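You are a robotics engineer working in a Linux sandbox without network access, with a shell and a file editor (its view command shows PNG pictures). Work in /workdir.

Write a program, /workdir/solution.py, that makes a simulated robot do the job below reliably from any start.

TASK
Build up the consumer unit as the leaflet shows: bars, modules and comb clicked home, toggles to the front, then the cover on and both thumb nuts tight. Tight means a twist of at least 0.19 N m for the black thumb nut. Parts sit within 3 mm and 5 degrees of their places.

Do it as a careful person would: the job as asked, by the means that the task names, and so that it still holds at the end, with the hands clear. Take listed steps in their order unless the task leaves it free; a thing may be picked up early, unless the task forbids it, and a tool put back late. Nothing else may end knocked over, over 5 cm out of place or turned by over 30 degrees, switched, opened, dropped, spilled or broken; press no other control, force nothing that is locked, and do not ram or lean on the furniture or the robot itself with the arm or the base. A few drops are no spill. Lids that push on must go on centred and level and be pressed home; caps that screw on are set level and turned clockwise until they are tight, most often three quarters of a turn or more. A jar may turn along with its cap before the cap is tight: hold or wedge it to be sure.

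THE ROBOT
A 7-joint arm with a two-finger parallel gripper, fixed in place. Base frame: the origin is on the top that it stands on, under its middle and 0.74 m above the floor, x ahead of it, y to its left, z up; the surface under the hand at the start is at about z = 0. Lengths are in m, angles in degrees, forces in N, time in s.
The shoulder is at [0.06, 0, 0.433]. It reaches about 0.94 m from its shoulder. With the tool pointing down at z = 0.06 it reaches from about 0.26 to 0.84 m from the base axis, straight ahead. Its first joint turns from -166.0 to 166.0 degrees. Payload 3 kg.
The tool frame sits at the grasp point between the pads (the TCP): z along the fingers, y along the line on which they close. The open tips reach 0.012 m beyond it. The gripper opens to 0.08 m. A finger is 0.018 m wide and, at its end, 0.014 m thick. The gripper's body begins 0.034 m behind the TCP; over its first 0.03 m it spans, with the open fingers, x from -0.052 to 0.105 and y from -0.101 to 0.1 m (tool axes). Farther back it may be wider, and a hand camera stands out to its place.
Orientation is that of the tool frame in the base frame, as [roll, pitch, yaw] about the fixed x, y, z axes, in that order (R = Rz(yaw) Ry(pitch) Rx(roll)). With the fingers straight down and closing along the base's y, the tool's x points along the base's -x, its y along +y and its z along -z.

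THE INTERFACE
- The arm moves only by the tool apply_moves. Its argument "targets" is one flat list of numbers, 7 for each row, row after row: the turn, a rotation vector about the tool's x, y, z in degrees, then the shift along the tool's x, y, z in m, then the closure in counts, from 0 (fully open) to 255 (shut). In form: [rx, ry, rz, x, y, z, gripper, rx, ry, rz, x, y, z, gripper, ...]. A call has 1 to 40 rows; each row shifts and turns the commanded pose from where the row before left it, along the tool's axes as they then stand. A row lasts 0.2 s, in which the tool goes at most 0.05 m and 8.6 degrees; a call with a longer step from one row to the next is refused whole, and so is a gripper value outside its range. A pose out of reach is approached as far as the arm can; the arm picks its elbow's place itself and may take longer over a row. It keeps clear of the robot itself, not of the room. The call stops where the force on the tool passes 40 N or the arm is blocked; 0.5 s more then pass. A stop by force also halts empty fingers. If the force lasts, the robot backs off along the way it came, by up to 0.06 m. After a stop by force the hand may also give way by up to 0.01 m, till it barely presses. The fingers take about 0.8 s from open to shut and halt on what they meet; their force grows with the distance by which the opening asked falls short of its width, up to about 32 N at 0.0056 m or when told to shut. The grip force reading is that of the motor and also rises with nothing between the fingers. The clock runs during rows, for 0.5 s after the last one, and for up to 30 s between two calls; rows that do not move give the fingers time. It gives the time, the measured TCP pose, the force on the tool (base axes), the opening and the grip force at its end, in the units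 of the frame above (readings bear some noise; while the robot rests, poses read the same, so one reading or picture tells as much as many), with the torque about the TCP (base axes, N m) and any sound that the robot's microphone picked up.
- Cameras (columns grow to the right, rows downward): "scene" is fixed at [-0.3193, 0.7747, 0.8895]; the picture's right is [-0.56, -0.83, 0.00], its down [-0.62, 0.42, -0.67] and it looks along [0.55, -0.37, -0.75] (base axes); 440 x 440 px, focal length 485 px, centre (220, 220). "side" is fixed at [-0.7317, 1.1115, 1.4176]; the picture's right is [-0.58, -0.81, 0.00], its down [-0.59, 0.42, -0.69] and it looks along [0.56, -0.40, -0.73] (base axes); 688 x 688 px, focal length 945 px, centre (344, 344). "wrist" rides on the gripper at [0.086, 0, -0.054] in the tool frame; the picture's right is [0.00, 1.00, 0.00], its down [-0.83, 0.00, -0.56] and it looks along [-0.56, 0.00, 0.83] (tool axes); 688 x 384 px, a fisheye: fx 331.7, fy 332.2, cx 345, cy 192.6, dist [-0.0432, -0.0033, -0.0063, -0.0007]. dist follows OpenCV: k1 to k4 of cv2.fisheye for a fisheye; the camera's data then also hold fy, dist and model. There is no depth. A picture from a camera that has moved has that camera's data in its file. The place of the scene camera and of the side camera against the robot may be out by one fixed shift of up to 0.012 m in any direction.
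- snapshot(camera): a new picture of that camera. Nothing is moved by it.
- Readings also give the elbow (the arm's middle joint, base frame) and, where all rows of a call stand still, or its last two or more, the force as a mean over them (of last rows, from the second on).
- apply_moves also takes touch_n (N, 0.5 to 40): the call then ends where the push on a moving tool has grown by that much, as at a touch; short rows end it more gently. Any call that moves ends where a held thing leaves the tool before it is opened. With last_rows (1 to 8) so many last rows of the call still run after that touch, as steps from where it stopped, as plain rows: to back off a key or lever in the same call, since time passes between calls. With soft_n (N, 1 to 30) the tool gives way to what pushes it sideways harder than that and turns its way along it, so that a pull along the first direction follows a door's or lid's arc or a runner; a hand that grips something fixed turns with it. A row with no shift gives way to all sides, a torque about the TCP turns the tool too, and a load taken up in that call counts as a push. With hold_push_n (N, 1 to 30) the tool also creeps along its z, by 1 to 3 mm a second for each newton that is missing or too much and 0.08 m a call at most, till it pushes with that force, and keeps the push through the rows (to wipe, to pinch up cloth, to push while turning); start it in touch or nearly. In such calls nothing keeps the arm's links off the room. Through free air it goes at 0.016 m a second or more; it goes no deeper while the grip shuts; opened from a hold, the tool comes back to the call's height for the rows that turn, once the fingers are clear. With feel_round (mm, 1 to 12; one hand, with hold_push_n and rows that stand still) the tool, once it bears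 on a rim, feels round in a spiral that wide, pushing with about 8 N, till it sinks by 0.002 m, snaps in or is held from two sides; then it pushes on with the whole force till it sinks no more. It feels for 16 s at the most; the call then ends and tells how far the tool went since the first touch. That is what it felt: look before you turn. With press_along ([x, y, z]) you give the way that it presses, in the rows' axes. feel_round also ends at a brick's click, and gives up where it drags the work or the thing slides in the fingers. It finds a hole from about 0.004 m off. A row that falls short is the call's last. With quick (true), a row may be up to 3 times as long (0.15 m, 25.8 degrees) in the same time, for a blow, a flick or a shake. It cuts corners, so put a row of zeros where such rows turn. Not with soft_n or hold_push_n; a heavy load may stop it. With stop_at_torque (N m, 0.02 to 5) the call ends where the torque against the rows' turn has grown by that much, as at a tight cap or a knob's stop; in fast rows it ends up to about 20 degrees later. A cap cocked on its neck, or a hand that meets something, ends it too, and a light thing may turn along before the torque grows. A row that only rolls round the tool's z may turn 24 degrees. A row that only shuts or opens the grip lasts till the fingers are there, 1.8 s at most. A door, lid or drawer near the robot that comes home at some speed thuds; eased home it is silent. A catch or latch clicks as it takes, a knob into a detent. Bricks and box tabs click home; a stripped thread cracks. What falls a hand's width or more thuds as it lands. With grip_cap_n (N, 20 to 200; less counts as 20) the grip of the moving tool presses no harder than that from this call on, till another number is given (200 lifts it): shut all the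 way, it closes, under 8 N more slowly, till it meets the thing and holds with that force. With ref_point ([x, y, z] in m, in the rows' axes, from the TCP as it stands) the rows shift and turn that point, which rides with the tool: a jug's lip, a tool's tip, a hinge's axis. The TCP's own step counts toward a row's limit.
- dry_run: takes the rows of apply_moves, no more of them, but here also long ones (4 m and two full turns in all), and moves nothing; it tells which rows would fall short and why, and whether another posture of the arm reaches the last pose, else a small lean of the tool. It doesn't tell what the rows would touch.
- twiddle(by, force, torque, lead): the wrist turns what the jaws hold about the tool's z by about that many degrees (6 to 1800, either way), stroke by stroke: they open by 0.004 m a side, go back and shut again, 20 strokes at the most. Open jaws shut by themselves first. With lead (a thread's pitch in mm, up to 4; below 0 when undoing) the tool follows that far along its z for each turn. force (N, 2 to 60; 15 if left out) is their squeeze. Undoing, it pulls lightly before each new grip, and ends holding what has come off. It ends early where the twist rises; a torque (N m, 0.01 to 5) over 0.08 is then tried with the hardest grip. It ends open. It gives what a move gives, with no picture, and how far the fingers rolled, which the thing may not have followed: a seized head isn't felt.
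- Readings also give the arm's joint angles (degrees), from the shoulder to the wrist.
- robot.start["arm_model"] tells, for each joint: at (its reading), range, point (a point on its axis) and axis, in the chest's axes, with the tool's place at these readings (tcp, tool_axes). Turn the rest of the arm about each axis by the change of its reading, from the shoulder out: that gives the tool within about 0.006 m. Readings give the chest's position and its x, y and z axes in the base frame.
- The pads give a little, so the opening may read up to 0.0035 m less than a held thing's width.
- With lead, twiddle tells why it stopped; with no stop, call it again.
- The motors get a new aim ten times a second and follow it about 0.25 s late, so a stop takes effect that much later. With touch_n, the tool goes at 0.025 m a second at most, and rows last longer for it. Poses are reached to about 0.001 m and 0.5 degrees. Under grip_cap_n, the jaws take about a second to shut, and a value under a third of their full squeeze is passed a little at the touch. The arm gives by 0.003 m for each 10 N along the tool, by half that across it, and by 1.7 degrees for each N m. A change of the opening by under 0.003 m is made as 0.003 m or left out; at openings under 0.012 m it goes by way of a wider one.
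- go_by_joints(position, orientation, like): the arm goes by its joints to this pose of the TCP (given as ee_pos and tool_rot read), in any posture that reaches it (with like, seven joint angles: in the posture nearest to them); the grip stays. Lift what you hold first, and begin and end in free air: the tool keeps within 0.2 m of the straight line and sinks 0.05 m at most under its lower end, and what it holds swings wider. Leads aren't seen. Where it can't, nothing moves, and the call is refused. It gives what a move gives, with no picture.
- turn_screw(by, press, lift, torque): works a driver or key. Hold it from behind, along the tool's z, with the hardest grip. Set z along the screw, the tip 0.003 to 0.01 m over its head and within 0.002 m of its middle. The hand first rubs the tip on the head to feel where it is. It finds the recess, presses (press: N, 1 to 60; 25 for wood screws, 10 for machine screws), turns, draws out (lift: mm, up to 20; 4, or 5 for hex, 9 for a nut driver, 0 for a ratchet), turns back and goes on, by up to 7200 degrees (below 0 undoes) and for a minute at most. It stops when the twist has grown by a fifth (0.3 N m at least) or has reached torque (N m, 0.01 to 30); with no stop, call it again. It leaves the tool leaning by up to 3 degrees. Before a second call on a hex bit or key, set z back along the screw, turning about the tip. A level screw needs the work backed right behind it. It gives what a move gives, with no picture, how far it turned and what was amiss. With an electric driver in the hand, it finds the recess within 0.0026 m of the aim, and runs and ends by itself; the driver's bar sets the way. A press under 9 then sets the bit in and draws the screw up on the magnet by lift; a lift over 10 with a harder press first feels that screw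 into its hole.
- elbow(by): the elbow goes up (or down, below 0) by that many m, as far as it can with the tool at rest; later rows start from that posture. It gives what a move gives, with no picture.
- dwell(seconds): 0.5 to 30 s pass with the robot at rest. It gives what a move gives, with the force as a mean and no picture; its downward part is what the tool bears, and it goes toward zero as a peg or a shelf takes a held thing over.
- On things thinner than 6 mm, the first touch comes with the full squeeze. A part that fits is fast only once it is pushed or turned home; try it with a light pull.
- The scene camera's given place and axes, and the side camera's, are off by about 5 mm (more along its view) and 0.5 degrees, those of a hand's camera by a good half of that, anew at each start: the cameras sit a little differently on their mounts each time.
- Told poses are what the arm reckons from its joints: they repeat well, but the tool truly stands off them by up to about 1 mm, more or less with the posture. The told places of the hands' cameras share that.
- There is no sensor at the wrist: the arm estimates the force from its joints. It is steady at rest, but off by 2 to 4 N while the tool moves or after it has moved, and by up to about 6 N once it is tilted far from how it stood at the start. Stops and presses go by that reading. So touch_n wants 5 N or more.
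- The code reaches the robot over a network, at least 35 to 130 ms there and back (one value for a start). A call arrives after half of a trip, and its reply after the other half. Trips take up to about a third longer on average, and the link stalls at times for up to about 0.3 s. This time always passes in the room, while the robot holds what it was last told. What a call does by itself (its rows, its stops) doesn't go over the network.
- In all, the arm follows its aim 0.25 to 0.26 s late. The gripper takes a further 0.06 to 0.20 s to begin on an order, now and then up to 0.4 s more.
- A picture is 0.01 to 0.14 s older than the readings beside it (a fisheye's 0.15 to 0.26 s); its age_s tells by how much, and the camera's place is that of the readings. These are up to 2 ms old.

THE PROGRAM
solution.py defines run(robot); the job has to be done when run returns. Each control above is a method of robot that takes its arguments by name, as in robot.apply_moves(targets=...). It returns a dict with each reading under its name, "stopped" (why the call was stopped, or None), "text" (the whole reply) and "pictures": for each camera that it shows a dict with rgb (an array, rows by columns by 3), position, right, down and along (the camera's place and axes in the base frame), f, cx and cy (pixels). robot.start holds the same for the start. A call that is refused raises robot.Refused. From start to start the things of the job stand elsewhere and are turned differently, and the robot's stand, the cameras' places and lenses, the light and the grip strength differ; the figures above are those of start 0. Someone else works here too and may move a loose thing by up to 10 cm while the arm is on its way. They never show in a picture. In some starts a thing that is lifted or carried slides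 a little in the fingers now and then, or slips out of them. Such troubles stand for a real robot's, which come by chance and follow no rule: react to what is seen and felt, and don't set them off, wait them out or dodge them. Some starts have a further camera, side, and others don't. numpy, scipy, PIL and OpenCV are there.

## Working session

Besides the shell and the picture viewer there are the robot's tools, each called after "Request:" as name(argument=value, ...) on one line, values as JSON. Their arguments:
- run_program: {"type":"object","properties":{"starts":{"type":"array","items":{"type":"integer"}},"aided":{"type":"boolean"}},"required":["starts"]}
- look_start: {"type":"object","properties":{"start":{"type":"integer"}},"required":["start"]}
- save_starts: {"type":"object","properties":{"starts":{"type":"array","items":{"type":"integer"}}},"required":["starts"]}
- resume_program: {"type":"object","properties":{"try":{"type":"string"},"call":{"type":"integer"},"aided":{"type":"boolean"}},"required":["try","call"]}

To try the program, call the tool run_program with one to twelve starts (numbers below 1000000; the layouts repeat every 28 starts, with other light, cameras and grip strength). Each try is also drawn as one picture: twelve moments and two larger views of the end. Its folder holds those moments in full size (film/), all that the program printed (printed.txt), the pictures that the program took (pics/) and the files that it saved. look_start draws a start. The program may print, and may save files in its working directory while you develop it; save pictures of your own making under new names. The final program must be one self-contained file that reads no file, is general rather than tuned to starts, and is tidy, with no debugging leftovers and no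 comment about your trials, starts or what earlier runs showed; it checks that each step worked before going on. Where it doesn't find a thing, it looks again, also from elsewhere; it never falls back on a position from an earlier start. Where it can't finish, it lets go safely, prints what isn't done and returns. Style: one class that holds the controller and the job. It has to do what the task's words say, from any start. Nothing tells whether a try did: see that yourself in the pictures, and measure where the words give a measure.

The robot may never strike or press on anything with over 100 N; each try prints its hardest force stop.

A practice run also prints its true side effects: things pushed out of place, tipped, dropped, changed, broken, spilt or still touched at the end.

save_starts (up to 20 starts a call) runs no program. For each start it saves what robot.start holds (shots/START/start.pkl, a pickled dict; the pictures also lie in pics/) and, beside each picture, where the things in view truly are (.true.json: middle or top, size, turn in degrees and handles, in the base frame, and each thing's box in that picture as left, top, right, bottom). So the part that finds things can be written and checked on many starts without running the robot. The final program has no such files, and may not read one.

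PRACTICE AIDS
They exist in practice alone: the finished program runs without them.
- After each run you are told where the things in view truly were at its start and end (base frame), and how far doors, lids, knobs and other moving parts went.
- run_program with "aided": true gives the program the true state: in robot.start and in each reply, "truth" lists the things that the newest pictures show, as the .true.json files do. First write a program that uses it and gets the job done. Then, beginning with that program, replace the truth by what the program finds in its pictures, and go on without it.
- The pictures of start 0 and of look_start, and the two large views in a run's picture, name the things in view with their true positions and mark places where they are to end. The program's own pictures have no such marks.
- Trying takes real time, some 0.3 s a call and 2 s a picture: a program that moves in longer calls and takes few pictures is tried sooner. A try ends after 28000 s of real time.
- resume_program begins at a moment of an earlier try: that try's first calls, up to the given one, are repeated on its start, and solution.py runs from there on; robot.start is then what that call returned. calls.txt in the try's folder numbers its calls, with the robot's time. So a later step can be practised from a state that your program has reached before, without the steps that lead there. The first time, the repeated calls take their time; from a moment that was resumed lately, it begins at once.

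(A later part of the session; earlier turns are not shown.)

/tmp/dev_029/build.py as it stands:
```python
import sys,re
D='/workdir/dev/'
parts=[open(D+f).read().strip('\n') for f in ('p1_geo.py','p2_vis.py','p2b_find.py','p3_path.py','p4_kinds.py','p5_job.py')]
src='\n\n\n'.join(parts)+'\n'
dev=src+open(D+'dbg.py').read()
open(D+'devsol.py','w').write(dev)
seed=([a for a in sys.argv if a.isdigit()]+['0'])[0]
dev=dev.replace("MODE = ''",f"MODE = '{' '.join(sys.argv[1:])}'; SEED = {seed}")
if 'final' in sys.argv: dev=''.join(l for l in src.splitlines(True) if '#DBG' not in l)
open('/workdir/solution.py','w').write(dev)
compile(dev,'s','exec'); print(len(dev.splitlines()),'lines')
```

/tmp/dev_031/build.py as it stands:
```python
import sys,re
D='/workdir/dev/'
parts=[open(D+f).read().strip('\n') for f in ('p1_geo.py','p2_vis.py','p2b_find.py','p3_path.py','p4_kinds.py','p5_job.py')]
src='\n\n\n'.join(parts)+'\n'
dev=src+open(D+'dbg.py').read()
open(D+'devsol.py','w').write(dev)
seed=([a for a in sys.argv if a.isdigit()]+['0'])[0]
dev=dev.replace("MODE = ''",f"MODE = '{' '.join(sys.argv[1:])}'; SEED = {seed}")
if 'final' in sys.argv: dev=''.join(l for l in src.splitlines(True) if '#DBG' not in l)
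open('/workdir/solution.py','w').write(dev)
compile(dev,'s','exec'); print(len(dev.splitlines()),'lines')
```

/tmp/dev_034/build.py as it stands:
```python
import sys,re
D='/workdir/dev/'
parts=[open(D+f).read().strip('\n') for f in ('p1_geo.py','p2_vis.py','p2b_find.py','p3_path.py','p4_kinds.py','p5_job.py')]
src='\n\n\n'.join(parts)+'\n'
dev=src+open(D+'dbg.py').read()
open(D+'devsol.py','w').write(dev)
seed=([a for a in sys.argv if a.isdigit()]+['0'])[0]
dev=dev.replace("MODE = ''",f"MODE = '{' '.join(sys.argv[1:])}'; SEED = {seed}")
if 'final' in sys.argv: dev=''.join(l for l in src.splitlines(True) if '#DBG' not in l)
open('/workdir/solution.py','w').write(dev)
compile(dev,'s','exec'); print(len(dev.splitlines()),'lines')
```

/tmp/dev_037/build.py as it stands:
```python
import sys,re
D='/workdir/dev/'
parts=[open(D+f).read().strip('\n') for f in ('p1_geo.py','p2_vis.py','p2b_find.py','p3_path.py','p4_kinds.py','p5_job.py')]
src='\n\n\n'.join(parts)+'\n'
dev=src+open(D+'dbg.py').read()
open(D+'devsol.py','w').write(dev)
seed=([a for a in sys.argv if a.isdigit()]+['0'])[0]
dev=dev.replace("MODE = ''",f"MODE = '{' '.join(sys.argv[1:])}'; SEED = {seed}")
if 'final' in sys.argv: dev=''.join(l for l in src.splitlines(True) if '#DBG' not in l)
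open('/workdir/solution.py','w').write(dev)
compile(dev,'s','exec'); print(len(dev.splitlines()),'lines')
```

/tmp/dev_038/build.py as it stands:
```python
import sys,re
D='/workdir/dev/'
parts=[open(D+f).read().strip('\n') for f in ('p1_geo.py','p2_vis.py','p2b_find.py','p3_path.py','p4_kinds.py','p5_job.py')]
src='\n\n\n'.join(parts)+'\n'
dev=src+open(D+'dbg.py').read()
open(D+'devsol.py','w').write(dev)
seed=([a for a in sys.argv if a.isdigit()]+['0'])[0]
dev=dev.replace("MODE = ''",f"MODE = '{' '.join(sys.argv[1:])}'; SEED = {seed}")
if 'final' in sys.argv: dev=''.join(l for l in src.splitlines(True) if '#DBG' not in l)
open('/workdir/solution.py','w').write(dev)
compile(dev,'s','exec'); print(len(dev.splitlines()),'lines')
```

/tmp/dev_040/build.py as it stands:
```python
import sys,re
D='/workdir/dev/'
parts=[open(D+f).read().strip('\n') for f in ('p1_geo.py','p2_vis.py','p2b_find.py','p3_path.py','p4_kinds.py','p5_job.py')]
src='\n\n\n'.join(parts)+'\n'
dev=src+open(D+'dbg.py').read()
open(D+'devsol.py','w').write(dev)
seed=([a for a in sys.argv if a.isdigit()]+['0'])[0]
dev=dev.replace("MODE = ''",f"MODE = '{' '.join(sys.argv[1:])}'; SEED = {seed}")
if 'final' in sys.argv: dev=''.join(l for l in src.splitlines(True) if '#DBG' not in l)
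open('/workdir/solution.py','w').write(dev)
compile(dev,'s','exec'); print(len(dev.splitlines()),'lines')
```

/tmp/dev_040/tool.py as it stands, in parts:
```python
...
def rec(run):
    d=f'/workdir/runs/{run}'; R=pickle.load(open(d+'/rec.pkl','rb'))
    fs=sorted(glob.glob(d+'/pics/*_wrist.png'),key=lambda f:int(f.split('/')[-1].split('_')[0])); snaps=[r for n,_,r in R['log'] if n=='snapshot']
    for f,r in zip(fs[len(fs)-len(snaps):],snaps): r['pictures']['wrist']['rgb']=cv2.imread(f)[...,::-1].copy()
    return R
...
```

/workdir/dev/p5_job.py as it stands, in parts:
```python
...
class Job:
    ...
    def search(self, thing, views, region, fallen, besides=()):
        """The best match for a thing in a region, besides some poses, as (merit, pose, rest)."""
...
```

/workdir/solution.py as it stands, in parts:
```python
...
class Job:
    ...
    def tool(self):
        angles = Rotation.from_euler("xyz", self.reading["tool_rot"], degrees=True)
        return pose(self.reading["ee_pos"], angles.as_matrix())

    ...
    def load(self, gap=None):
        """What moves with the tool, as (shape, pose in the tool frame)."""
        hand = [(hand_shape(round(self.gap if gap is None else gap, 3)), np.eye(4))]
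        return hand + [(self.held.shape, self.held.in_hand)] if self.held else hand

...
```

Request:
run_program(starts=[5600,6024,7005,8014,9000])

```text
start 5600: the program ran to its end; ended at 1540 s after 639 calls; force stops 0; side effects: none; picture: runs/041_start5600/film.png
truly, at the start (base frame, m): consumer unit middle [0.334, 0.3, 0.045], turned -94.0 degrees; white front cover middle [0.375, -0.052, 0.031], turned 0.0 degrees; main isolator middle [0.362, 0.546, 0.037], turned -98.0 degrees; trip module middle [0.412, 0.609, 0.037], turned -92.0 degrees; blue breaker middle [0.216, 0.532, 0.037], turned -91.0 degrees; blue breaker middle [0.142, 0.636, 0.037], turned -105.0 degrees; yellow breaker middle [0.248, 0.583, 0.037], turned -84.0 degrees; green breaker middle [0.244, 0.671, 0.037], turned -110.0 degrees; yellow breaker middle [0.168, 0.733, 0.037], turned -77.0 degrees; green breaker middle [0.424, 0.662, 0.037], turned -92.0 degrees; blank module middle [0.348, 0.751, 0.033], turned -59.0 degrees; blue neutral bar middle [0.181, 0.438, 0.013], turned -76.0 degrees; green earth bar middle [0.159, 0.312, 0.013], turned -105.0 degrees; orange busbar comb middle [0.17, 0.162, 0.02], turned -95.0 degrees; black thumb nut middle [0.296, 0.074, 0.008], turned -91.0 degrees; black thumb nut middle [0.441, 0.078, 0.008], turned -78.0 degrees
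truly, at the end (base frame, m): consumer unit middle [0.334, 0.3, 0.045], turned -95.0 degrees; white front cover middle [0.335, 0.3, 0.062], turned 85.0 degrees; main isolator middle [0.341, 0.39, 0.062], turned -95.0 degrees; trip module middle [0.338, 0.35, 0.062], turned -95.0 degrees; blue breaker middle [0.336, 0.32, 0.062], turned -95.0 degrees; blue breaker middle [0.335, 0.3, 0.062], turned -95.0 degrees; yellow breaker middle [0.333, 0.28, 0.062], turned -95.0 degrees; green breaker middle [0.331, 0.26, 0.062], turned -95.0 degrees; yellow breaker middle [0.33, 0.24, 0.062], turned -95.0 degrees; green breaker middle [0.328, 0.22, 0.062], turned -95.0 degrees; blank module middle [0.327, 0.2, 0.058], turned -95.0 degrees; blue neutral bar middle [0.399, 0.355, 0.043], turned -95.0 degrees; green earth bar middle [0.389, 0.235, 0.043], turned 86.0 degrees; orange busbar comb middle [0.286, 0.284, 0.05], turned -94.0 degrees; black thumb nut middle [0.346, 0.45, 0.083], turned 168.0 degrees; black thumb nut middle [0.322, 0.15, 0.083], turned -109.0 degrees
Setback: the yellow breaker is no longer in the hand.
Setback: the blank module is no longer in the hand.
The consumer unit is built up.

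start 6024: the program ran to its end; ended at 1212 s after 509 calls; force stops 0; side effects: none; picture: runs/041_start6024/film.png
truly, at the start (base frame, m): consumer unit middle [0.367, 0.283, 0.045], turned -89.0 degrees; white front cover middle [0.391, -0.075, 0.031], turned -9.0 degrees; main isolator middle [0.388, 0.522, 0.037], turned -94.0 degrees; trip module middle [0.38, 0.601, 0.037], turned -94.0 degrees; blue breaker middle [0.185, 0.512, 0.037], turned -89.0 degrees; blue breaker middle [0.21, 0.68, 0.037], turned -89.0 degrees; yellow breaker middle [0.157, 0.573, 0.037], turned -97.0 degrees; green breaker middle [0.289, 0.529, 0.037], turned -107.0 degrees; yellow breaker middle [0.148, 0.735, 0.037], turned -78.0 degrees; green breaker middle [0.461, 0.673, 0.037], turned -96.0 degrees; blank module middle [0.344, 0.685, 0.033], turned -75.0 degrees; blue neutral bar middle [0.23, 0.349, 0.013], turned -100.0 degrees; green earth bar middle [0.14, 0.32, 0.013], turned -87.0 degrees; orange busbar comb middle [0.208, 0.153, 0.02], turned -97.0 degrees; black thumb nut middle [0.28, 0.062, 0.008], turned -90.0 degrees; black thumb nut middle [0.372, 0.062, 0.008], turned -92.0 degrees
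truly, at the end (base frame, m): consumer unit middle [0.366, 0.284, 0.045], turned -89.0 degrees; white front cover middle [0.366, 0.284, 0.062], turned 91.0 degrees; main isolator middle [0.364, 0.374, 0.062], turned -89.0 degrees; trip module middle [0.365, 0.334, 0.062], turned -89.0 degrees; blue breaker middle [0.366, 0.304, 0.062], turned -89.0 degrees; blue breaker middle [0.366, 0.284, 0.062], turned -89.0 degrees; yellow breaker middle [0.367, 0.264, 0.062], turned -89.0 degrees; green breaker middle [0.367, 0.244, 0.062], turned -89.0 degrees; yellow breaker middle [0.367, 0.224, 0.062], turned -89.0 degrees; green breaker middle [0.368, 0.204, 0.062], turned -89.0 degrees; blank module middle [0.368, 0.184, 0.058], turned -89.0 degrees; blue neutral bar middle [0.425, 0.345, 0.043], turned -89.0 degrees; green earth bar middle [0.427, 0.225, 0.043], turned 91.0 degrees; orange busbar comb middle [0.32, 0.263, 0.05], turned -89.0 degrees; black thumb nut middle [0.368, 0.134, 0.083], turned 177.0 degrees; black thumb nut middle [0.363, 0.434, 0.083], turned -98.0 degrees
The consumer unit is built up.

start 7005: the program ran to its end; ended at 1105 s after 479 calls; force stops 3, the hardest at 63 N; side effects: none; picture: runs/041_start7005/film.png
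truly, at the start (base frame, m): consumer unit middle [0.359, 0.295, 0.045], turned -90.0 degrees; white front cover middle [0.496, -0.069, 0.031], turned -2.0 degrees; main isolator middle [0.353, 0.527, 0.037], turned -93.0 degrees; trip module middle [0.377, 0.598, 0.037], turned -86.0 degrees; blue breaker middle [0.204, 0.517, 0.037], turned -87.0 degrees; blue breaker middle [0.115, 0.644, 0.037], turned -96.0 degrees; yellow breaker middle [0.236, 0.561, 0.037], turned -97.0 degrees; green breaker middle [0.262, 0.622, 0.037], turned -91.0 degrees; yellow breaker middle [0.17, 0.7, 0.037], turned -111.0 degrees; green breaker middle [0.422, 0.671, 0.037], turned -76.0 degrees; blank module middle [0.494, 0.724, 0.033], turned -96.0 degrees; blue neutral bar middle [0.231, 0.375, 0.013], turned -93.0 degrees; green earth bar middle [0.163, 0.388, 0.013], turned -75.0 degrees; orange busbar comb middle [0.194, 0.178, 0.02], turned -101.0 degrees; black thumb nut middle [0.257, 0.029, 0.008], turned -110.0 degrees; black thumb nut middle [0.393, 0.05, 0.008], turned -77.0 degrees
truly, at the end (base frame, m): consumer unit middle [0.36, 0.295, 0.045], turned -90.0 degrees; white front cover middle [0.361, 0.295, 0.062], turned 90.0 degrees; main isolator middle [0.36, 0.385, 0.062], turned -90.0 degrees; trip module middle [0.36, 0.345, 0.062], turned -90.0 degrees; blue breaker middle [0.361, 0.315, 0.062], turned -90.0 degrees; blue breaker middle [0.361, 0.295, 0.062], turned -90.0 degrees; yellow breaker middle [0.361, 0.275, 0.062], turned -90.0 degrees; green breaker middle [0.361, 0.255, 0.062], turned -90.0 degrees; yellow breaker middle [0.361, 0.235, 0.062], turned -90.0 degrees; green breaker middle [0.361, 0.215, 0.062], turned -90.0 degrees; blank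 module middle [0.361, 0.195, 0.058], turned -90.0 degrees; blue neutral bar middle [0.42, 0.355, 0.043], turned -90.0 degrees; green earth bar middle [0.42, 0.235, 0.043], turned -90.0 degrees; orange busbar comb middle [0.313, 0.275, 0.05], turned -90.0 degrees; black thumb nut middle [0.36, 0.445, 0.083], turned -147.0 degrees; black thumb nut middle [0.36, 0.145, 0.083], turned -69.0 degrees
The consumer unit is built up.

start 8014: the program ran to its end; ended at 1097 s after 482 calls; force stops 0; side effects: none; picture: runs/041_start8014/film.png
truly, at the start (base frame, m): consumer unit middle [0.344, 0.306, 0.045], turned -92.0 degrees; white front cover middle [0.369, -0.106, 0.031], turned 22.0 degrees; main isolator middle [0.424, 0.543, 0.037], turned -92.0 degrees; trip module middle [0.363, 0.622, 0.037], turned -97.0 degrees; blue breaker middle [0.199, 0.523, 0.037], turned -92.0 degrees; blue breaker middle [0.214, 0.668, 0.037], turned -105.0 degrees; yellow breaker middle [0.313, 0.529, 0.037], turned -89.0 degrees; green breaker middle [0.158, 0.619, 0.037], turned -95.0 degrees; yellow breaker middle [0.175, 0.728, 0.037], turned -79.0 degrees; green breaker middle [0.425, 0.684, 0.037], turned -87.0 degrees; blank module middle [0.477, 0.749, 0.033], turned -59.0 degrees; blue neutral bar middle [0.138, 0.418, 0.013], turned -56.0 degrees; green earth bar middle [0.213, 0.346, 0.013], turned -88.0 degrees; orange busbar comb middle [0.19, 0.2, 0.02], turned -96.0 degrees; black thumb nut middle [0.319, 0.066, 0.008], turned -74.0 degrees; black thumb nut middle [0.431, 0.077, 0.008], turned -115.0 degrees
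truly, at the end (base frame, m): consumer unit middle [0.344, 0.306, 0.045], turned -92.0 degrees; white front cover middle [0.345, 0.306, 0.062], turned 88.0 degrees; main isolator middle [0.347, 0.396, 0.062], turned -92.0 degrees; trip module middle [0.346, 0.356, 0.062], turned -92.0 degrees; blue breaker middle [0.345, 0.326, 0.062], turned -92.0 degrees; blue breaker middle [0.345, 0.306, 0.062], turned -92.0 degrees; yellow breaker middle [0.344, 0.286, 0.062], turned -92.0 degrees; green breaker middle [0.343, 0.266, 0.062], turned -92.0 degrees; yellow breaker middle [0.343, 0.246, 0.062], turned -92.0 degrees; green breaker middle [0.342, 0.226, 0.062], turned -92.0 degrees; blank module middle [0.342, 0.206, 0.058], turned -92.0 degrees; blue neutral bar middle [0.406, 0.364, 0.043], turned -92.0 degrees; green earth bar middle [0.402, 0.244, 0.043], turned -92.0 degrees; black thumb nut middle [0.339, 0.156, 0.083], turned -77.0 degrees; black thumb nut middle [0.349, 0.456, 0.083], turned -118.0 degrees; consumer unit leaflet middle [0.614, 0.272, 0.133], turned -83.0 degrees
The consumer unit is built up.

start 9000: the program ran to its end; ended at 1087 s after 446 calls; force stops 0; side effects: none; picture: runs/041_start9000/film.png
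truly, at the start (base frame, m): consumer unit middle [0.466, -0.059, 0.045], turned -134.0 degrees; white front cover middle [0.232, -0.355, 0.031], turned -35.0 degrees; main isolator middle [0.693, 0.062, 0.037], turned -153.0 degrees; trip module middle [0.749, 0.131, 0.037], turned -129.0 degrees; blue breaker middle [0.597, 0.146, 0.037], turned -152.0 degrees; blue breaker middle [0.487, 0.289, 0.037], turned -160.0 degrees; yellow breaker middle [0.576, 0.23, 0.037], turned -135.0 degrees; green breaker middle [0.606, 0.29, 0.037], turned -166.0 degrees; yellow breaker middle [0.518, 0.35, 0.037], turned -133.0 degrees; green breaker middle [0.676, 0.214, 0.037], turned -116.0 degrees; blank module middle [0.677, 0.342, 0.033], turned -150.0 degrees; blue neutral bar middle [0.349, 0.188, 0.013], turned -112.0 degrees; green earth bar middle [0.396, 0.069, 0.013], turned -147.0 degrees; orange busbar comb middle [0.241, 0.076, 0.02], turned -134.0 degrees; black thumb nut middle [0.216, -0.116, 0.008], turned -125.0 degrees; black thumb nut middle [0.351, -0.279, 0.008], turned -132.0 degrees
truly, at the end (base frame, m): consumer unit middle [0.466, -0.059, 0.045], turned -134.0 degrees; white front cover middle [0.466, -0.059, 0.062], turned 45.0 degrees; main isolator middle [0.529, 0.006, 0.062], turned -134.0 degrees; trip module middle [0.501, -0.023, 0.062], turned -135.0 degrees; blue breaker middle [0.467, -0.059, 0.062], turned -134.0 degrees; blue breaker middle [0.48, -0.045, 0.062], turned -134.0 degrees; yellow breaker middle [0.453, -0.073, 0.062], turned -134.0 degrees; green breaker middle [0.439, -0.088, 0.062], turned -134.0 degrees; yellow breaker middle [0.425, -0.102, 0.062], turned -134.0 degrees; green breaker middle [0.411, -0.116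, 0.062], turned -134.0 degrees; blank module middle [0.397, -0.131, 0.058], turned -134.0 degrees; blue neutral bar middle [0.551, -0.058, 0.043], turned -134.0 degrees; green earth bar middle [0.467, -0.144, 0.043], turned -134.0 degrees; orange busbar comb middle [0.419, -0.04, 0.05], turned -134.0 degrees; black thumb nut middle [0.361, -0.166, 0.083], turned 171.0 degrees; black thumb nut middle [0.571, 0.048, 0.083], turned -133.0 degrees
The consumer unit is built up.
```

```bash
cd /workdir && python3 dev/build.py
```

```text
1925 lines
```

Request:
run_program(starts=[7005])

```text
start 7005: the program ran to its end; ended at 1113 s after 491 calls; force stops 1, the hardest at 62 N; side effects: none; picture: runs/042_start7005/film.png
truly, at the start (base frame, m): consumer unit middle [0.359, 0.295, 0.045], turned -90.0 degrees; white front cover middle [0.496, -0.069, 0.031], turned -2.0 degrees; main isolator middle [0.353, 0.527, 0.037], turned -93.0 degrees; trip module middle [0.377, 0.598, 0.037], turned -86.0 degrees; blue breaker middle [0.204, 0.517, 0.037], turned -87.0 degrees; blue breaker middle [0.115, 0.644, 0.037], turned -96.0 degrees; yellow breaker middle [0.236, 0.561, 0.037], turned -97.0 degrees; green breaker middle [0.262, 0.622, 0.037], turned -91.0 degrees; yellow breaker middle [0.17, 0.7, 0.037], turned -111.0 degrees; green breaker middle [0.422, 0.671, 0.037], turned -76.0 degrees; blank module middle [0.494, 0.724, 0.033], turned -96.0 degrees; blue neutral bar middle [0.231, 0.375, 0.013], turned -93.0 degrees; green earth bar middle [0.163, 0.388, 0.013], turned -75.0 degrees; orange busbar comb middle [0.194, 0.178, 0.02], turned -101.0 degrees; black thumb nut middle [0.257, 0.029, 0.008], turned -110.0 degrees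; black thumb nut middle [0.393, 0.05, 0.008], turned -77.0 degrees
truly, at the end (base frame, m): consumer unit middle [0.36, 0.295, 0.045], turned -90.0 degrees; white front cover middle [0.361, 0.295, 0.062], turned 90.0 degrees; main isolator middle [0.36, 0.386, 0.062], turned -90.0 degrees; trip module middle [0.36, 0.346, 0.062], turned -90.0 degrees; blue breaker middle [0.361, 0.315, 0.062], turned -90.0 degrees; blue breaker middle [0.361, 0.295, 0.062], turned -90.0 degrees; yellow breaker middle [0.361, 0.275, 0.062], turned -90.0 degrees; green breaker middle [0.361, 0.255, 0.062], turned -90.0 degrees; yellow breaker middle [0.361, 0.235, 0.062], turned -90.0 degrees; green breaker middle [0.361, 0.215, 0.062], turned -90.0 degrees; blank module middle [0.361, 0.195, 0.058], turned -90.0 degrees; blue neutral bar middle [0.42, 0.355, 0.043], turned -89.0 degrees; green earth bar middle [0.42, 0.235, 0.043], turned -90.0 degrees; orange busbar comb middle [0.314, 0.275, 0.05], turned -90.0 degrees; black thumb nut middle [0.359, 0.445, 0.083], turned -147.0 degrees; black thumb nut middle [0.36, 0.145, 0.083], turned -74.0 degrees
The consumer unit is built up.
time 1113.4 calls 491 cpu 119 MB 343
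```

```bash
cd /workdir && cp /tmp/final_040.py solution.py && cat > /tmp/a.py <<'EOF'
exec(open('dev/tool.py').read())
R=pickle.load(open('runs/042_start7005/rec.pkl','rb'))
for i,(n,k,r) in enumerate(R['log']):
    if k.get('touch_n')==26 or 'passed its limit' in str(r.get('stopped')):
        p=R['log'][i-1][2]
        print(i,n,k.get('touch_n'),len(k.get('targets',[]))//7,'from z',p['ee_pos'][2],p['wrist_force'][2],'to',r['ee_pos'][2],r['wrist_force'],r.get('heard'),(r['stopped'] or '')[:66])
EOF
python3 /tmp/a.py | cut -c1-200
```

```text
70 apply_moves 26 10 from z 0.0471 0.3 to 0.0459 [1.0, -0.2, 0.0] snap stopped in row 10: the force on the tool changed by as much as was
99 apply_moves 26 10 from z 0.0473 0.0 to 0.046 [1.4, -1.4, -0.6] snap stopped in row 10: the force on the tool changed by as much as was
118 apply_moves 26 15 from z 0.0922 -2.7 to 0.0852 [-4.8, -4.3, 20.6] snap 
139 apply_moves 26 15 from z 0.0915 -0.6 to 0.0846 [2.3, 0.9, -3.3] snap stopped in row 15: the force on the tool changed by as much as was
158 apply_moves 26 12 from z 0.0883 -0.5 to 0.0843 [1.2, -0.1, 1.0] snap stopped in row 12: the force on the tool changed by as much as was
181 apply_moves 26 12 from z 0.0881 -2.3 to 0.0846 [-4.0, -1.5, 17.7] snap 
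201 apply_moves 26 12 from z 0.089 -0.3 to 0.085 [-1.1, -4.7, 20.1] snap 
225 apply_moves 26 13 from z 0.0891 0.8 to 0.0849 [-4.1, -5.0, 19.3] snap 
246 apply_moves 26 13 from z 0.0892 1.6 to 0.0845 [2.5, -0.1, 0.5] snap stopped in row 13: the force on the tool changed by as much as was
265 apply_moves 26 13 from z 0.0897 1.6 to 0.0848 [-6.1, -0.6, 24.2] snap 
305 apply_moves 26 12 from z 0.0897 2.1 to 0.0849 [0.0, 1.0, 1.0] snap stopped in row 11: the force on the tool passed its limit at 62 N 
348 apply_moves 26 9 from z 0.0719 3.5 to 0.0699 [0.3, 0.4, 0.7] snap stopped in row 9: the force on the tool changed by as much as was 
```

```bash
cd /workdir && sed -n 303,307p runs/042_start7005/calls.txt; cat > solution.py <<'EOF'
def run(robot):
    r = robot.start
    print(r['ee_pos'], r['wrist_force'])
    for i in range(24):
        r = robot.apply_moves(targets=[0, 0, 0, 0, 0, 0.0005, 255])
        print((i + 1) / 2, r['ee_pos'][2], r['wrist_force'], r.get('heard') or '', (r['stopped'] or '')[:70])
        if r['stopped'] or r['wrist_force'][2] > 28:
            break
EOF
```

```text
303 505.2 s apply_moves
304 505.3 s snapshot
305 508.0 s apply_moves
306 510.6 s apply_moves
307 511.5 s apply_moves
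```

Request:
resume_program(try="042_start7005", call=305)

```text
start 7005: the program ran to its end; ended at 526 s after 24 calls; force stops 0; side effects: cu blank is still touched; picture: runs/043_start7005/film.png
truly, at the start (base frame, m): consumer unit middle [0.359, 0.295, 0.045], turned -90.0 degrees; white front cover middle [0.496, -0.069, 0.031], turned -2.0 degrees; main isolator middle [0.353, 0.527, 0.037], turned -93.0 degrees; trip module middle [0.377, 0.598, 0.037], turned -86.0 degrees; blue breaker middle [0.204, 0.517, 0.037], turned -87.0 degrees; blue breaker middle [0.115, 0.644, 0.037], turned -96.0 degrees; yellow breaker middle [0.236, 0.561, 0.037], turned -97.0 degrees; green breaker middle [0.262, 0.622, 0.037], turned -91.0 degrees; yellow breaker middle [0.17, 0.7, 0.037], turned -111.0 degrees; green breaker middle [0.422, 0.671, 0.037], turned -76.0 degrees; blank module middle [0.494, 0.724, 0.033], turned -96.0 degrees; blue neutral bar middle [0.231, 0.375, 0.013], turned -93.0 degrees; green earth bar middle [0.163, 0.388, 0.013], turned -75.0 degrees; orange busbar comb middle [0.194, 0.178, 0.02], turned -101.0 degrees; black thumb nut middle [0.257, 0.029, 0.008], turned -110.0 degrees; black thumb nut middle [0.393, 0.05, 0.008], turned -77.0 degrees
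truly, at the end (base frame, m): consumer unit middle [0.36, 0.295, 0.045], turned -90.0 degrees; white front cover middle [0.496, -0.069, 0.031], turned -2.0 degrees; main isolator middle [0.36, 0.386, 0.062], turned -90.0 degrees; trip module middle [0.36, 0.346, 0.062], turned -90.0 degrees; blue breaker middle [0.361, 0.315, 0.062], turned -90.0 degrees; blue breaker middle [0.36, 0.295, 0.062], turned -90.0 degrees; yellow breaker middle [0.36, 0.275, 0.062], turned -90.0 degrees; green breaker middle [0.361, 0.255, 0.062], turned -90.0 degrees; yellow breaker middle [0.361, 0.235, 0.062], turned -90.0 degrees; green breaker middle [0.361, 0.215, 0.062], turned -90.0 degrees; blank module middle [0.361, 0.195, 0.058], turned -90.0 degrees; blue neutral bar middle [0.42, 0.355, 0.043], turned -90.0 degrees; green earth bar middle [0.42, 0.235, 0.043], turned -90.0 degrees; orange busbar comb middle [0.194, 0.178, 0.02], turned -101.0 degrees; black thumb nut middle [0.257, 0.029, 0.008], turned -110.0 degrees; black thumb nut middle [0.393, 0.05, 0.008], turned -77.0 degrees
[0.3616, 0.1956, 0.0896] [1.1, 1.2, 2.1]
0.5 0.0896 [1.7, 1.2, 1.4]  
1.0 0.0896 [1.1, 1.2, 3.8]  
1.5 0.0893 [0.7, 0.9, 6.0]  
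2.0 0.0893 [0.4, 1.1, 6.2]  
2.5 0.0893 [0.6, 1.1, 6.2]  
3.0 0.0892 [0.1, 0.7, 9.7]  
3.5 0.0892 [0.2, 0.7, 9.6]  
4.0 0.0891 [1.6, 0.8, 12.5]  
4.5 0.0891 [1.6, 0.6, 12.5]  
5.0 0.0889 [-0.1, 0.2, 16.2]  
5.5 0.0889 [0.0, 0.0, 16.1]  
6.0 0.0872 [-0.9, -0.1, 13.4]  
6.5 0.0872 [-0.2, 0.3, 14.0]  
7.0 0.087 [-0.1, 0.1, 16.3]  
7.5 0.087 [-0.3, 0.0, 16.6]  
8.0 0.0846 [-0.7, -0.3, 13.4] snap 
8.5 0.0845 [-1.4, -0.3, 13.4]  
9.0 0.0845 [-1.7, -0.6, 17.5]  
9.5 0.0845 [-1.3, -0.8, 17.1]  
10.0 0.0845 [-2.2, -0.5, 16.3]  
10.5 0.0845 [-3.0, -1.5, 20.0]  
11.0 0.0845 [-2.0, -1.4, 19.8]  
11.5 0.0845 [-2.3, -1.9, 23.4]  
12.0 0.0845 [-3.2, -1.4, 22.5]
```

```bash
cd /workdir && cp /tmp/final_040.py solution.py && wc -l solution.py && grep -n "def " dev/p5_job.py
```

```text
1788 solution.py
12:    def __init__(self, robot):
24:    def tool(self):
29:    def gap(self):
32:    def send(self, rows, **options):
42:    def still(self, count):
45:    def check_hold(self):
53:    def follow(self, poses, step=0.04, **options):
63:    def set_gap(self, gap):
67:    def bodies(self, *without):
77:    def loose_things(self):
80:    def small_parts(self):
83:    def load(self, gap=None):
88:    def wrist_room(self, T):
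95:    def reaches(self, T):
98:    def route(self, goal):
119:    def raise_elbow(self):
126:    def move(self, goal):
134:    def can_follow(self, poses):
140:    def rise(self, height):
148:    def straighten_arm(self):
171:    def photograph(self):
176:    def look(self):
180:    def survey(self):
190:    def look_round(self, place):
202:    def candidates(self, thing, views, region, rest, starts):
217:    def credit(self, thing, T, others):
226:    def match_in_seat(self, thing, views):
233:    def search(self, thing, views, region, fallen, besides=()):
258:    def locate(self, thing, views, reach=None, fallen=False, sure=SURE):
269:    def find_again(self, thing):
294:    def is_gone(self, thing, views):
300:    def check_neighbours(self, thing, views):
312:    def find_leaflet(self, views):
321:    def find_everything(self):
353:    def map_table(self, views):
363:    def review(self, thing):
377:    def way_out(self, T, load, bodies, sideways):
395:    def seat_for(self, thing, goal, grip):
409:    def free_spots(self, thing):
420:    def at_ease(self, T, width, bodies):
428:    def misgivings(self, T):
433:    def stages(self, thing, rest):
441:    def stage_for(self, thing, tool, width, frames, ways):
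452:    def grip_options(self, thing, goal):
475:    def opening_for(self, thing, T, width, margin):
485:    def plans(self, thing, goal):
502:    def plan(self, thing, goal):
514:    def approach(self, thing, goal):
533:    def grasp(self, thing, goal):
544:    def take(self, thing, goal):
550:    def look_in_hand(self):
567:    def let_go(self):
576:    def put_down(self, stage):
590:    def set_aside(self, thing):
594:    def drags(self, thing):
618:    def drag(self, thing):
634:    def make_room(self, thing):
636:        def distance(other):
644:    def bring_out_nuts(self):
654:    def fetch(self, thing, goal):
663:    def unit_near(self, view, seat):
669:    def check_facing(self, view):
679:    def come_over(self, seat):
697:    def line_up(self, seat):
717:    def lower(self, target, force, beyond=0.003, step=0.002):
724:    def clicked(self):
727:    def press(self, target):
736:    def click_in(self, seat):
752:    def put_cover_on(self, seat):
763:    def screw_on(self, seat):
778:    def tighten(self, target):
795:    def install(self, seat):
804:    def finish_in_place(self, thing, seat):
813:    def check_seated(self, thing, seat):
827:    def back_off(self):
842:    def leave(self):
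853:    def seat_under(self, thing, goal):
860:    def fit(self, step):
896:    def run(self):
911:def run(robot):
```

```bash
cd /workdir && diff -r dev /tmp/dev_040 | head; python3 - <<'E'
import re
s=open('dev/p5_job.py').read()
for n in ['press','lower','rows','send']:
    m=re.search(r'    def %s\(.*?(?=\n    def )'%n,s,re.S)
    if m: print(m.group(0))
E
```

```text
    def press(self, target):
        """Presses on the held thing, harder and harder; tells whether it clicked."""
        if not self.clicked():
            self.lower(target, 26, 0.008, 0.001)
        if not self.clicked():
            self.send(self.still(8), hold_push_n=30)
            note("   pressed", flat(self.tool), self.reading["wrist_force"], self.reading.get("heard"))  #DBG
        return self.clicked()

    def lower(self, target, force, beyond=0.003, step=0.002):
        """Lowers the held thing till it bears with this force; gives its height over the target."""
        end = shifted(self.tool, -((self.held.T - target)[2, 3] + beyond) * UP)
        self.send(rows_along([self.tool, end], self.closure, step), touch_n=force)
        note("   lowered", six(inv(target) @ self.held.T), self.reading["wrist_force"], self.reading.get("heard"))  #DBG
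        return (self.held.T - target)[2, 3]

    def send(self, rows, **options):
        """Runs the rows; tells whether all of them ran."""
        for piece in pieces(rows, 40):
            self.reading = self.robot.apply_moves(targets=np.ravel(piece).tolist(), **options)
            self.check_hold()
            if self.reading["stopped"] or any(key.startswith("out of reach") for key in self.reading):
                note("   stopped:", (self.reading["stopped"] or str([v for k, v in self.reading.items() if "reach" in k]))[:110], self.reading["wrist_force"]) if "as was asked" not in str(self.reading["stopped"]) else 0  #DBG
                return False
        return True
```

```bash
cd /workdir && sed -n 1,66p dev/p5_job.py && sed -n 660,915p dev/p5_job.py
```

```text
class Stuck(RuntimeError):
    """The hand does not get to a pose."""


class Blocked(RuntimeError):
    """No grip on a thing is free."""


class Job:
    """Controls the arm and does the job.  A step that fails raises RuntimeError and is tried anew."""

    def __init__(self, robot):
        self.robot, self.reading, self.closure = robot, robot.start, 0
        self.wood, self.mount, self.spots = None, np.eye(4), []
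        names = sorted(["unit", "leaflet"] + [name for name, _ in STEPS], key=list(KINDS).index)
        self.things = [Record(name=name, kind=KINDS[name], shape=KINDS[name].shape, rest=KINDS[name].rests[0],
                              T=None, known=False, goal=None, views=[], in_hand=None, stages=[]) for name in names]
        self.unit, self.cover, self.leaflet = self.things[:3]
        self.held, self.in_doubt, self.aim, self.misses, self.looks = None, None, None, [], {}

    # ------------------------------------------------------------ moving

    @property
    def tool(self):
        angles = Rotation.from_euler("xyz", self.reading["tool_rot"], degrees=True)
        return pose(self.reading["ee_pos"], angles.as_matrix())

    @property
    def gap(self):
        return self.reading["finger_gap"]

    def send(self, rows, **options):
        """Runs the rows; tells whether all of them ran."""
        for piece in pieces(rows, 40):
            self.reading = self.robot.apply_moves(targets=np.ravel(piece).tolist(), **options)
            self.check_hold()
            if self.reading["stopped"] or any(key.startswith("out of reach") for key in self.reading):
                note("   stopped:", (self.reading["stopped"] or str([v for k, v in self.reading.items() if "reach" in k]))[:110], self.reading["wrist_force"]) if "as was asked" not in str(self.reading["stopped"]) else 0  #DBG
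                return False
        return True

    def still(self, count):
        return [[0] * 6 + [self.closure]] * count

    def check_hold(self):
        if self.held:
            self.held.T = self.tool @ self.held.in_hand
            if self.gap < self.held.width - 0.006:
                lost, self.held = self.held, None
                lost.rest, lost.known = ASKEW, False
                raise RuntimeError(f"the {lost.name} is no longer in the hand")

    def follow(self, poses, step=0.04, **options):
        """Goes along the poses, and makes up for what the arm lags or gives at the end."""
        for poses in (poses, poses[-1:]):
            ran = self.send(rows_along([self.tool] + poses, self.closure, step) + self.still(2), **options)
            distance, angle = difference(self.tool, poses[-1])
            if not ran or distance < 0.0025 and angle < 1.5 or distance > 0.03:
                break
        if distance > 0.005 or angle > 3:
            raise Stuck(f"the hand stopped {distance * 1000:.0f} mm and {angle:.0f} degrees short")

    def set_gap(self, gap):
        self.closure = closure_for(gap)
        self.send(self.still(1))

            self.put_down(plan.stage)
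        raise RuntimeError(f"no grip suits the {thing.name}")

    def unit_near(self, view, seat):
        """The unit's pose as this view shows it round a seat, free of the arm's own errors."""
        frame = pose(apply(self.unit.T, seat[:3, 3]))
        return fit_edges(self.unit.shape, self.unit.T, [view], self.bodies(self.unit),
                         (1, 1, 0.7, 0.15, 0.15, 0.3), (2, 1.2, 0.8), frame)[0]

    def check_facing(self, view):
        """Makes sure that the held thing is not back to front."""
        thing, reverse = self.held, self.held.T @ pose(axes=turn(180))
        view = Record(**dict(vars(view), hand=view.hand[:-1]))
        right, wrong = (settle(thing.shape, T, [view], self.bodies(), [2] * 6)[1] for T in (thing.T, reverse))
        note("   facing", thing.name, round(right, 2), round(wrong, 2))  #DBG
        if wrong > 1.02 * right:
            thing.in_hand = inv(self.tool) @ reverse
            raise RuntimeError(f"the {thing.name} is back to front in the hand")

    def come_over(self, seat):
        """Brings the held thing high over its seat, and makes sure of the unit's place."""
        thing, unit = self.held, self.unit
        sure = 0.22 if thing is self.cover else 0.35  # the cover puts the unit in deep shade
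        for _ in range(3):
            self.move(unit.T @ shifted(seat, UP * (thing.kind.hover + 0.06)) @ inv(thing.in_hand))
            view = self.look_in_hand()
            if len(thing.kind.turns) == 1:
                self.check_facing(view)
            T, quality, _ = settle(unit.shape, unit.T, [view], self.bodies(unit), (3, 3, 0, 0, 0, 1))
            note("   unit", six(inv(unit.T) @ T), round(quality, 2))  #DBG
            if quality > sure and alike_poses(T, unit.T, 0.006, 3):
                unit.T = T
                return
            self.in_doubt = unit
            self.find_again(unit)
        raise RuntimeError("the unit does not match its pictures")

    def line_up(self, seat):
        """Brings the held thing right over its seat; gives the seat's pose as last seen."""
        self.come_over(seat)
        thing, seen, share = self.held, self.unit.T, 1
        hover, foot = shifted(seat, thing.kind.hover * UP), thing.shape.corners[thing.shape.corners[:, 2] < 0.001]
        for _ in range(6):
            goal = seen @ hover @ inv(thing.in_hand)
            lowered = shifted(goal, (0.004 * thing.kind.round - thing.kind.hover) * UP)
            if goal[2, 2] > -np.cos(np.radians(15)) or room(self.load()[:1], lowered, self.bodies()) < 0:
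                raise RuntimeError(f"the {thing.name} has slid too far in the fingers")
            self.follow([between(self.tool, goal, share)], 0.015)
            seen = self.unit_near(self.look_in_hand(), seat)
            error = inv(seen @ hover) @ thing.T
            miss = np.abs(apply(error, foot) - foot)[:, :2].max()
            note("   error", six(error), round(miss * 1000, 2), "unit", six(inv(self.unit.T) @ seen))  #DBG
            if miss < thing.kind.play:
                break
            share = 0.7 if miss < 0.002 else 1
        return seen @ seat

    def lower(self, target, force, beyond=0.003, step=0.002):
        """Lowers the held thing till it bears with this force; gives its height over the target."""
        end = shifted(self.tool, -((self.held.T - target)[2, 3] + beyond) * UP)
        self.send(rows_along([self.tool, end], self.closure, step), touch_n=force)
        note("   lowered", six(inv(target) @ self.held.T), self.reading["wrist_force"], self.reading.get("heard"))  #DBG
        return (self.held.T - target)[2, 3]

    def clicked(self):
        return any(sound in str(self.reading.get("heard")) for sound in ("snap", "click"))

    def press(self, target):
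        """Presses on the held thing, harder and harder; tells whether it clicked."""
        if not self.clicked():
            self.lower(target, 26, 0.008, 0.001)
        if not self.clicked():
            self.send(self.still(8), hold_push_n=30)
            note("   pressed", flat(self.tool), self.reading["wrist_force"], self.reading.get("heard"))  #DBG
        return self.clicked()

    def click_in(self, seat):
        """Presses the held thing home."""
        for _ in range(3):
            target = self.line_up(seat)
            if self.lower(target, 8) > 0.007:
                self.send(self.still(6), hold_push_n=8, feel_round=2)
                note("   felt", six(inv(target) @ self.held.T), self.reading["stopped"])  #DBG
            if (self.held.T - target)[2, 3] < 0.007:
                if not self.press(target):
                    self.send(self.still(8), hold_push_n=30, feel_round=2)
                    note("   pressed round", flat(self.tool), self.reading["wrist_force"], self.reading.get("heard"))  #DBG
                if self.clicked():
                    return self.let_go()
            self.follow([shifted(self.tool, 0.03 * UP)], 0.01)
        raise RuntimeError(f"the {self.held.name} does not click home")

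    def put_cover_on(self, seat):
        for _ in range(3):
            target = self.line_up(seat)
            if self.lower(target, 6) > 0.004:
                self.send(self.still(8), hold_push_n=10, feel_round=4)
                note("   felt", six(inv(target) @ self.held.T), self.reading["stopped"])  #DBG
            if self.lower(target, 8) < 0.004:
                return self.let_go()
            self.follow([shifted(self.tool, 0.04 * UP)], 0.01)
        raise RuntimeError("the cover does not go over its studs")

    def screw_on(self, seat):
        """Pushes and turns the held nut down its stud till it cannot fall off, and tightens it."""
        for _ in range(3):
            target = self.line_up(seat)
            self.lower(target, 6)
            self.send(self.still(6), hold_push_n=8, feel_round=3)
            note("   felt", six(inv(target) @ self.held.T), self.reading["stopped"], self.reading["wrist_force"])  #DBG
            roll = np.clip(to_polar(self.tool)[3] + 110, 0, 200)
            self.send([[0, 0, roll / 25, 0, 0, 0, self.closure]] * 25, hold_push_n=6)
            note("   rolled", roll, six(inv(target) @ self.held.T), self.reading["stopped"], self.reading["wrist_force"])  #DBG
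            if (self.held.T - target)[2, 3] < 0.009:
                return self.tighten(target)
            self.follow([shifted(self.tool, 0.03 * UP)], 0.01)
        raise RuntimeError("the thumb nut does not go onto its stud")

    def tighten(self, target):
        """Turns the nut between the fingers till the twist has risen twice in a row."""
        self.held, stops = None, 0
        self.set_gap(self.gap + 0.014)
        for height in [0.0215, 0.02] + [0.0185] * 6:  # the fingertips sink with the nut and must stay off the cover
            self.follow(arc(self.tool, tool_down(target[:3, 3] + height * UP, bearing(outward(target)) + 90)), 0.01)
            self.reading = self.robot.twiddle(by=900, force=30, torque=TIGHT, lead=1.0)
            note("   twiddle", self.reading["stopped"], self.reading["fingers rolled"], (self.tool - target)[:3, 3] * 1e3, to_polar(self.tool)[3:], self.gap, self.reading["joint angles"])  #DBG
            if self.gap < 0.02:
                break
            stops = stops + 1 if "torque" in str(self.reading["stopped"]) else 0
            self.closure, roll = closure_for(self.gap), -45 - self.reading["joint angles"][6]
            self.send([[0, 0, roll / 20, 0, 0, 0, self.closure]] * 20)  # the last joint goes back to mid-range
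            if stops == 2:
                return self.follow([shifted(self.tool, 0.05 * UP)], 0.025)
        raise RuntimeError("the thumb nut does not get tight")

    def install(self, seat):
        """Fits the held thing.  If that fails, the hand leaves the unit the way it came."""
        try:
            {"cover": self.put_cover_on, "thumb nut": self.screw_on}.get(self.held.name, self.click_in)(seat)
        except RuntimeError:
            above = shifted(self.tool, max(0, 0.16 - self.tool[2, 3]) * UP)
            self.send(rows_along([self.tool, above], self.closure, 0.01))
            raise

    def finish_in_place(self, thing, seat):
        """Presses home or tightens a thing that already sits in its place."""
        self.grasp(thing, seat)
        if thing.name == "thumb nut":
            return self.tighten(self.unit.T @ seat)
        if thing.name != "cover":
            self.press(self.unit.T @ seat)
        self.let_go()

    def check_seated(self, thing, seat):
        """Makes sure that a part sits in its place; from then on it counts as a part of the unit."""
        view, thing.T = self.look(), self.unit.T @ seat
        seen = self.unit_near(view, seat)
        others = self.bodies(thing, self.unit) + [(self.unit.shape, seen)]
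        thing.T, quality, _ = settle(thing.shape, seen @ seat, [view], others, (2, 2, 2, 2, 2, 2))
        note("   seated", six(inv(seen @ seat) @ thing.T), round(quality, 2))  #DBG
        if quality < 0.25 or not alike(thing, thing.T, seen @ seat, 0.004, 5):
            raise RuntimeError(f"the {thing.name} does not sit in its place")
        self.unit.shape = joined(self.unit.shape, thing.shape, seat[:3, 3])
        self.things = [other for other in self.things if other is not thing]

    # ------------------------------------------------------------ the job

    def back_off(self):
        """Gets the hand out of whatever it was doing; what it holds goes back on the table."""
        if not self.held:
            self.set_gap(min(0.08, self.gap + 0.012))
        self.rise(0.17)
        self.straighten_arm()
        if self.held:
            thing = self.held
            self.look_in_hand()
            tool = inv(thing.in_hand)
            stage = self.stage_for(thing, tool, thing.width, {}, rests_for(thing.kind, tool, thing.width, -0.008))
            if stage is None:
                raise RuntimeError(f"there is no place for the {thing.name}")
            self.put_down(stage)

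    def leave(self):
        """Ends with an empty hand, clear of everything."""
        with suppress(RuntimeError):
            self.back_off()
        if self.held:
            down = rows_along([self.tool, shifted(self.tool, -self.tool[2, 3] * UP)], self.closure, 0.01)
            with suppress(RuntimeError):
                self.send(down, touch_n=6)
                self.let_go()
        self.rise(0.25)

    def seat_under(self, thing, goal):
        """The thing's pose in the unit, if it sits at its goal already."""
        slack = 0.004 * UP if thing.name == "thumb nut" else 0
        seats = (goal @ pose(axes=turn(angle)) for angle in thing.kind.turns)
        return next((seat for seat in seats
                     if alike_poses(thing.T, shifted(self.unit.T @ seat, slack), 0.003 + norm(slack), 10)), None)

    def fit(self, step):
        name, goal = step[0], place_of(step)
        thing = min((thing for thing in self.things if thing.name == name),
                    key=lambda t: abs(stretch(tool_down(t.T[:3, 3], 0)) - 0.5) if t.known else np.inf)
        trouble, self.in_doubt, thing.goal = None, thing, goal
        for attempt in range(ATTEMPTS):
            note("==", step, attempt, self.reading["time_s"], self.reading["joint angles"]); checkpoint(self)  #DBG
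            try:
                if trouble:
                    self.back_off()
                self.straighten_arm()
                if self.in_doubt is not thing:
                    with suppress(RuntimeError):
                        self.find_again(self.in_doubt)
                    self.in_doubt = thing
                if trouble or not thing.known:
                    self.find_again(thing)
                seat = self.seat_under(thing, goal)
                if seat is not None:
                    self.finish_in_place(thing, seat)
                else:
                    if isinstance(trouble, Blocked) and not self.plan(thing, goal):
                        self.make_room(thing)
                    if name == "cover" and attempt < 3:
                        self.bring_out_nuts()
                    seat = self.fetch(thing, goal)
                    self.install(seat)
                return self.check_seated(thing, seat)
            except RuntimeError as error:
                trouble = error
                if self.aim is not None:
                    self.misses, self.aim = self.misses + [self.aim], None
                print(f"Setback: {trouble}.")
                note("SETBACK", trouble)  #DBG
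        raise RuntimeError(f"the {name} could not be fitted")

    def run(self):
        steps = list(STEPS)
        try:
            self.find_everything()
            while steps:
                self.fit(steps[0])
                steps.pop(0)
        except (RuntimeError, self.robot.Refused) as trouble:
            print(f"Stopped: {trouble}. Not fitted: {', '.join(name for name, _ in steps)}.")
            note("STOPPED", trouble)  #DBG
        else:
            print("The consumer unit is built up.")
        self.leave()


def run(robot):
    Job(robot).run()
```

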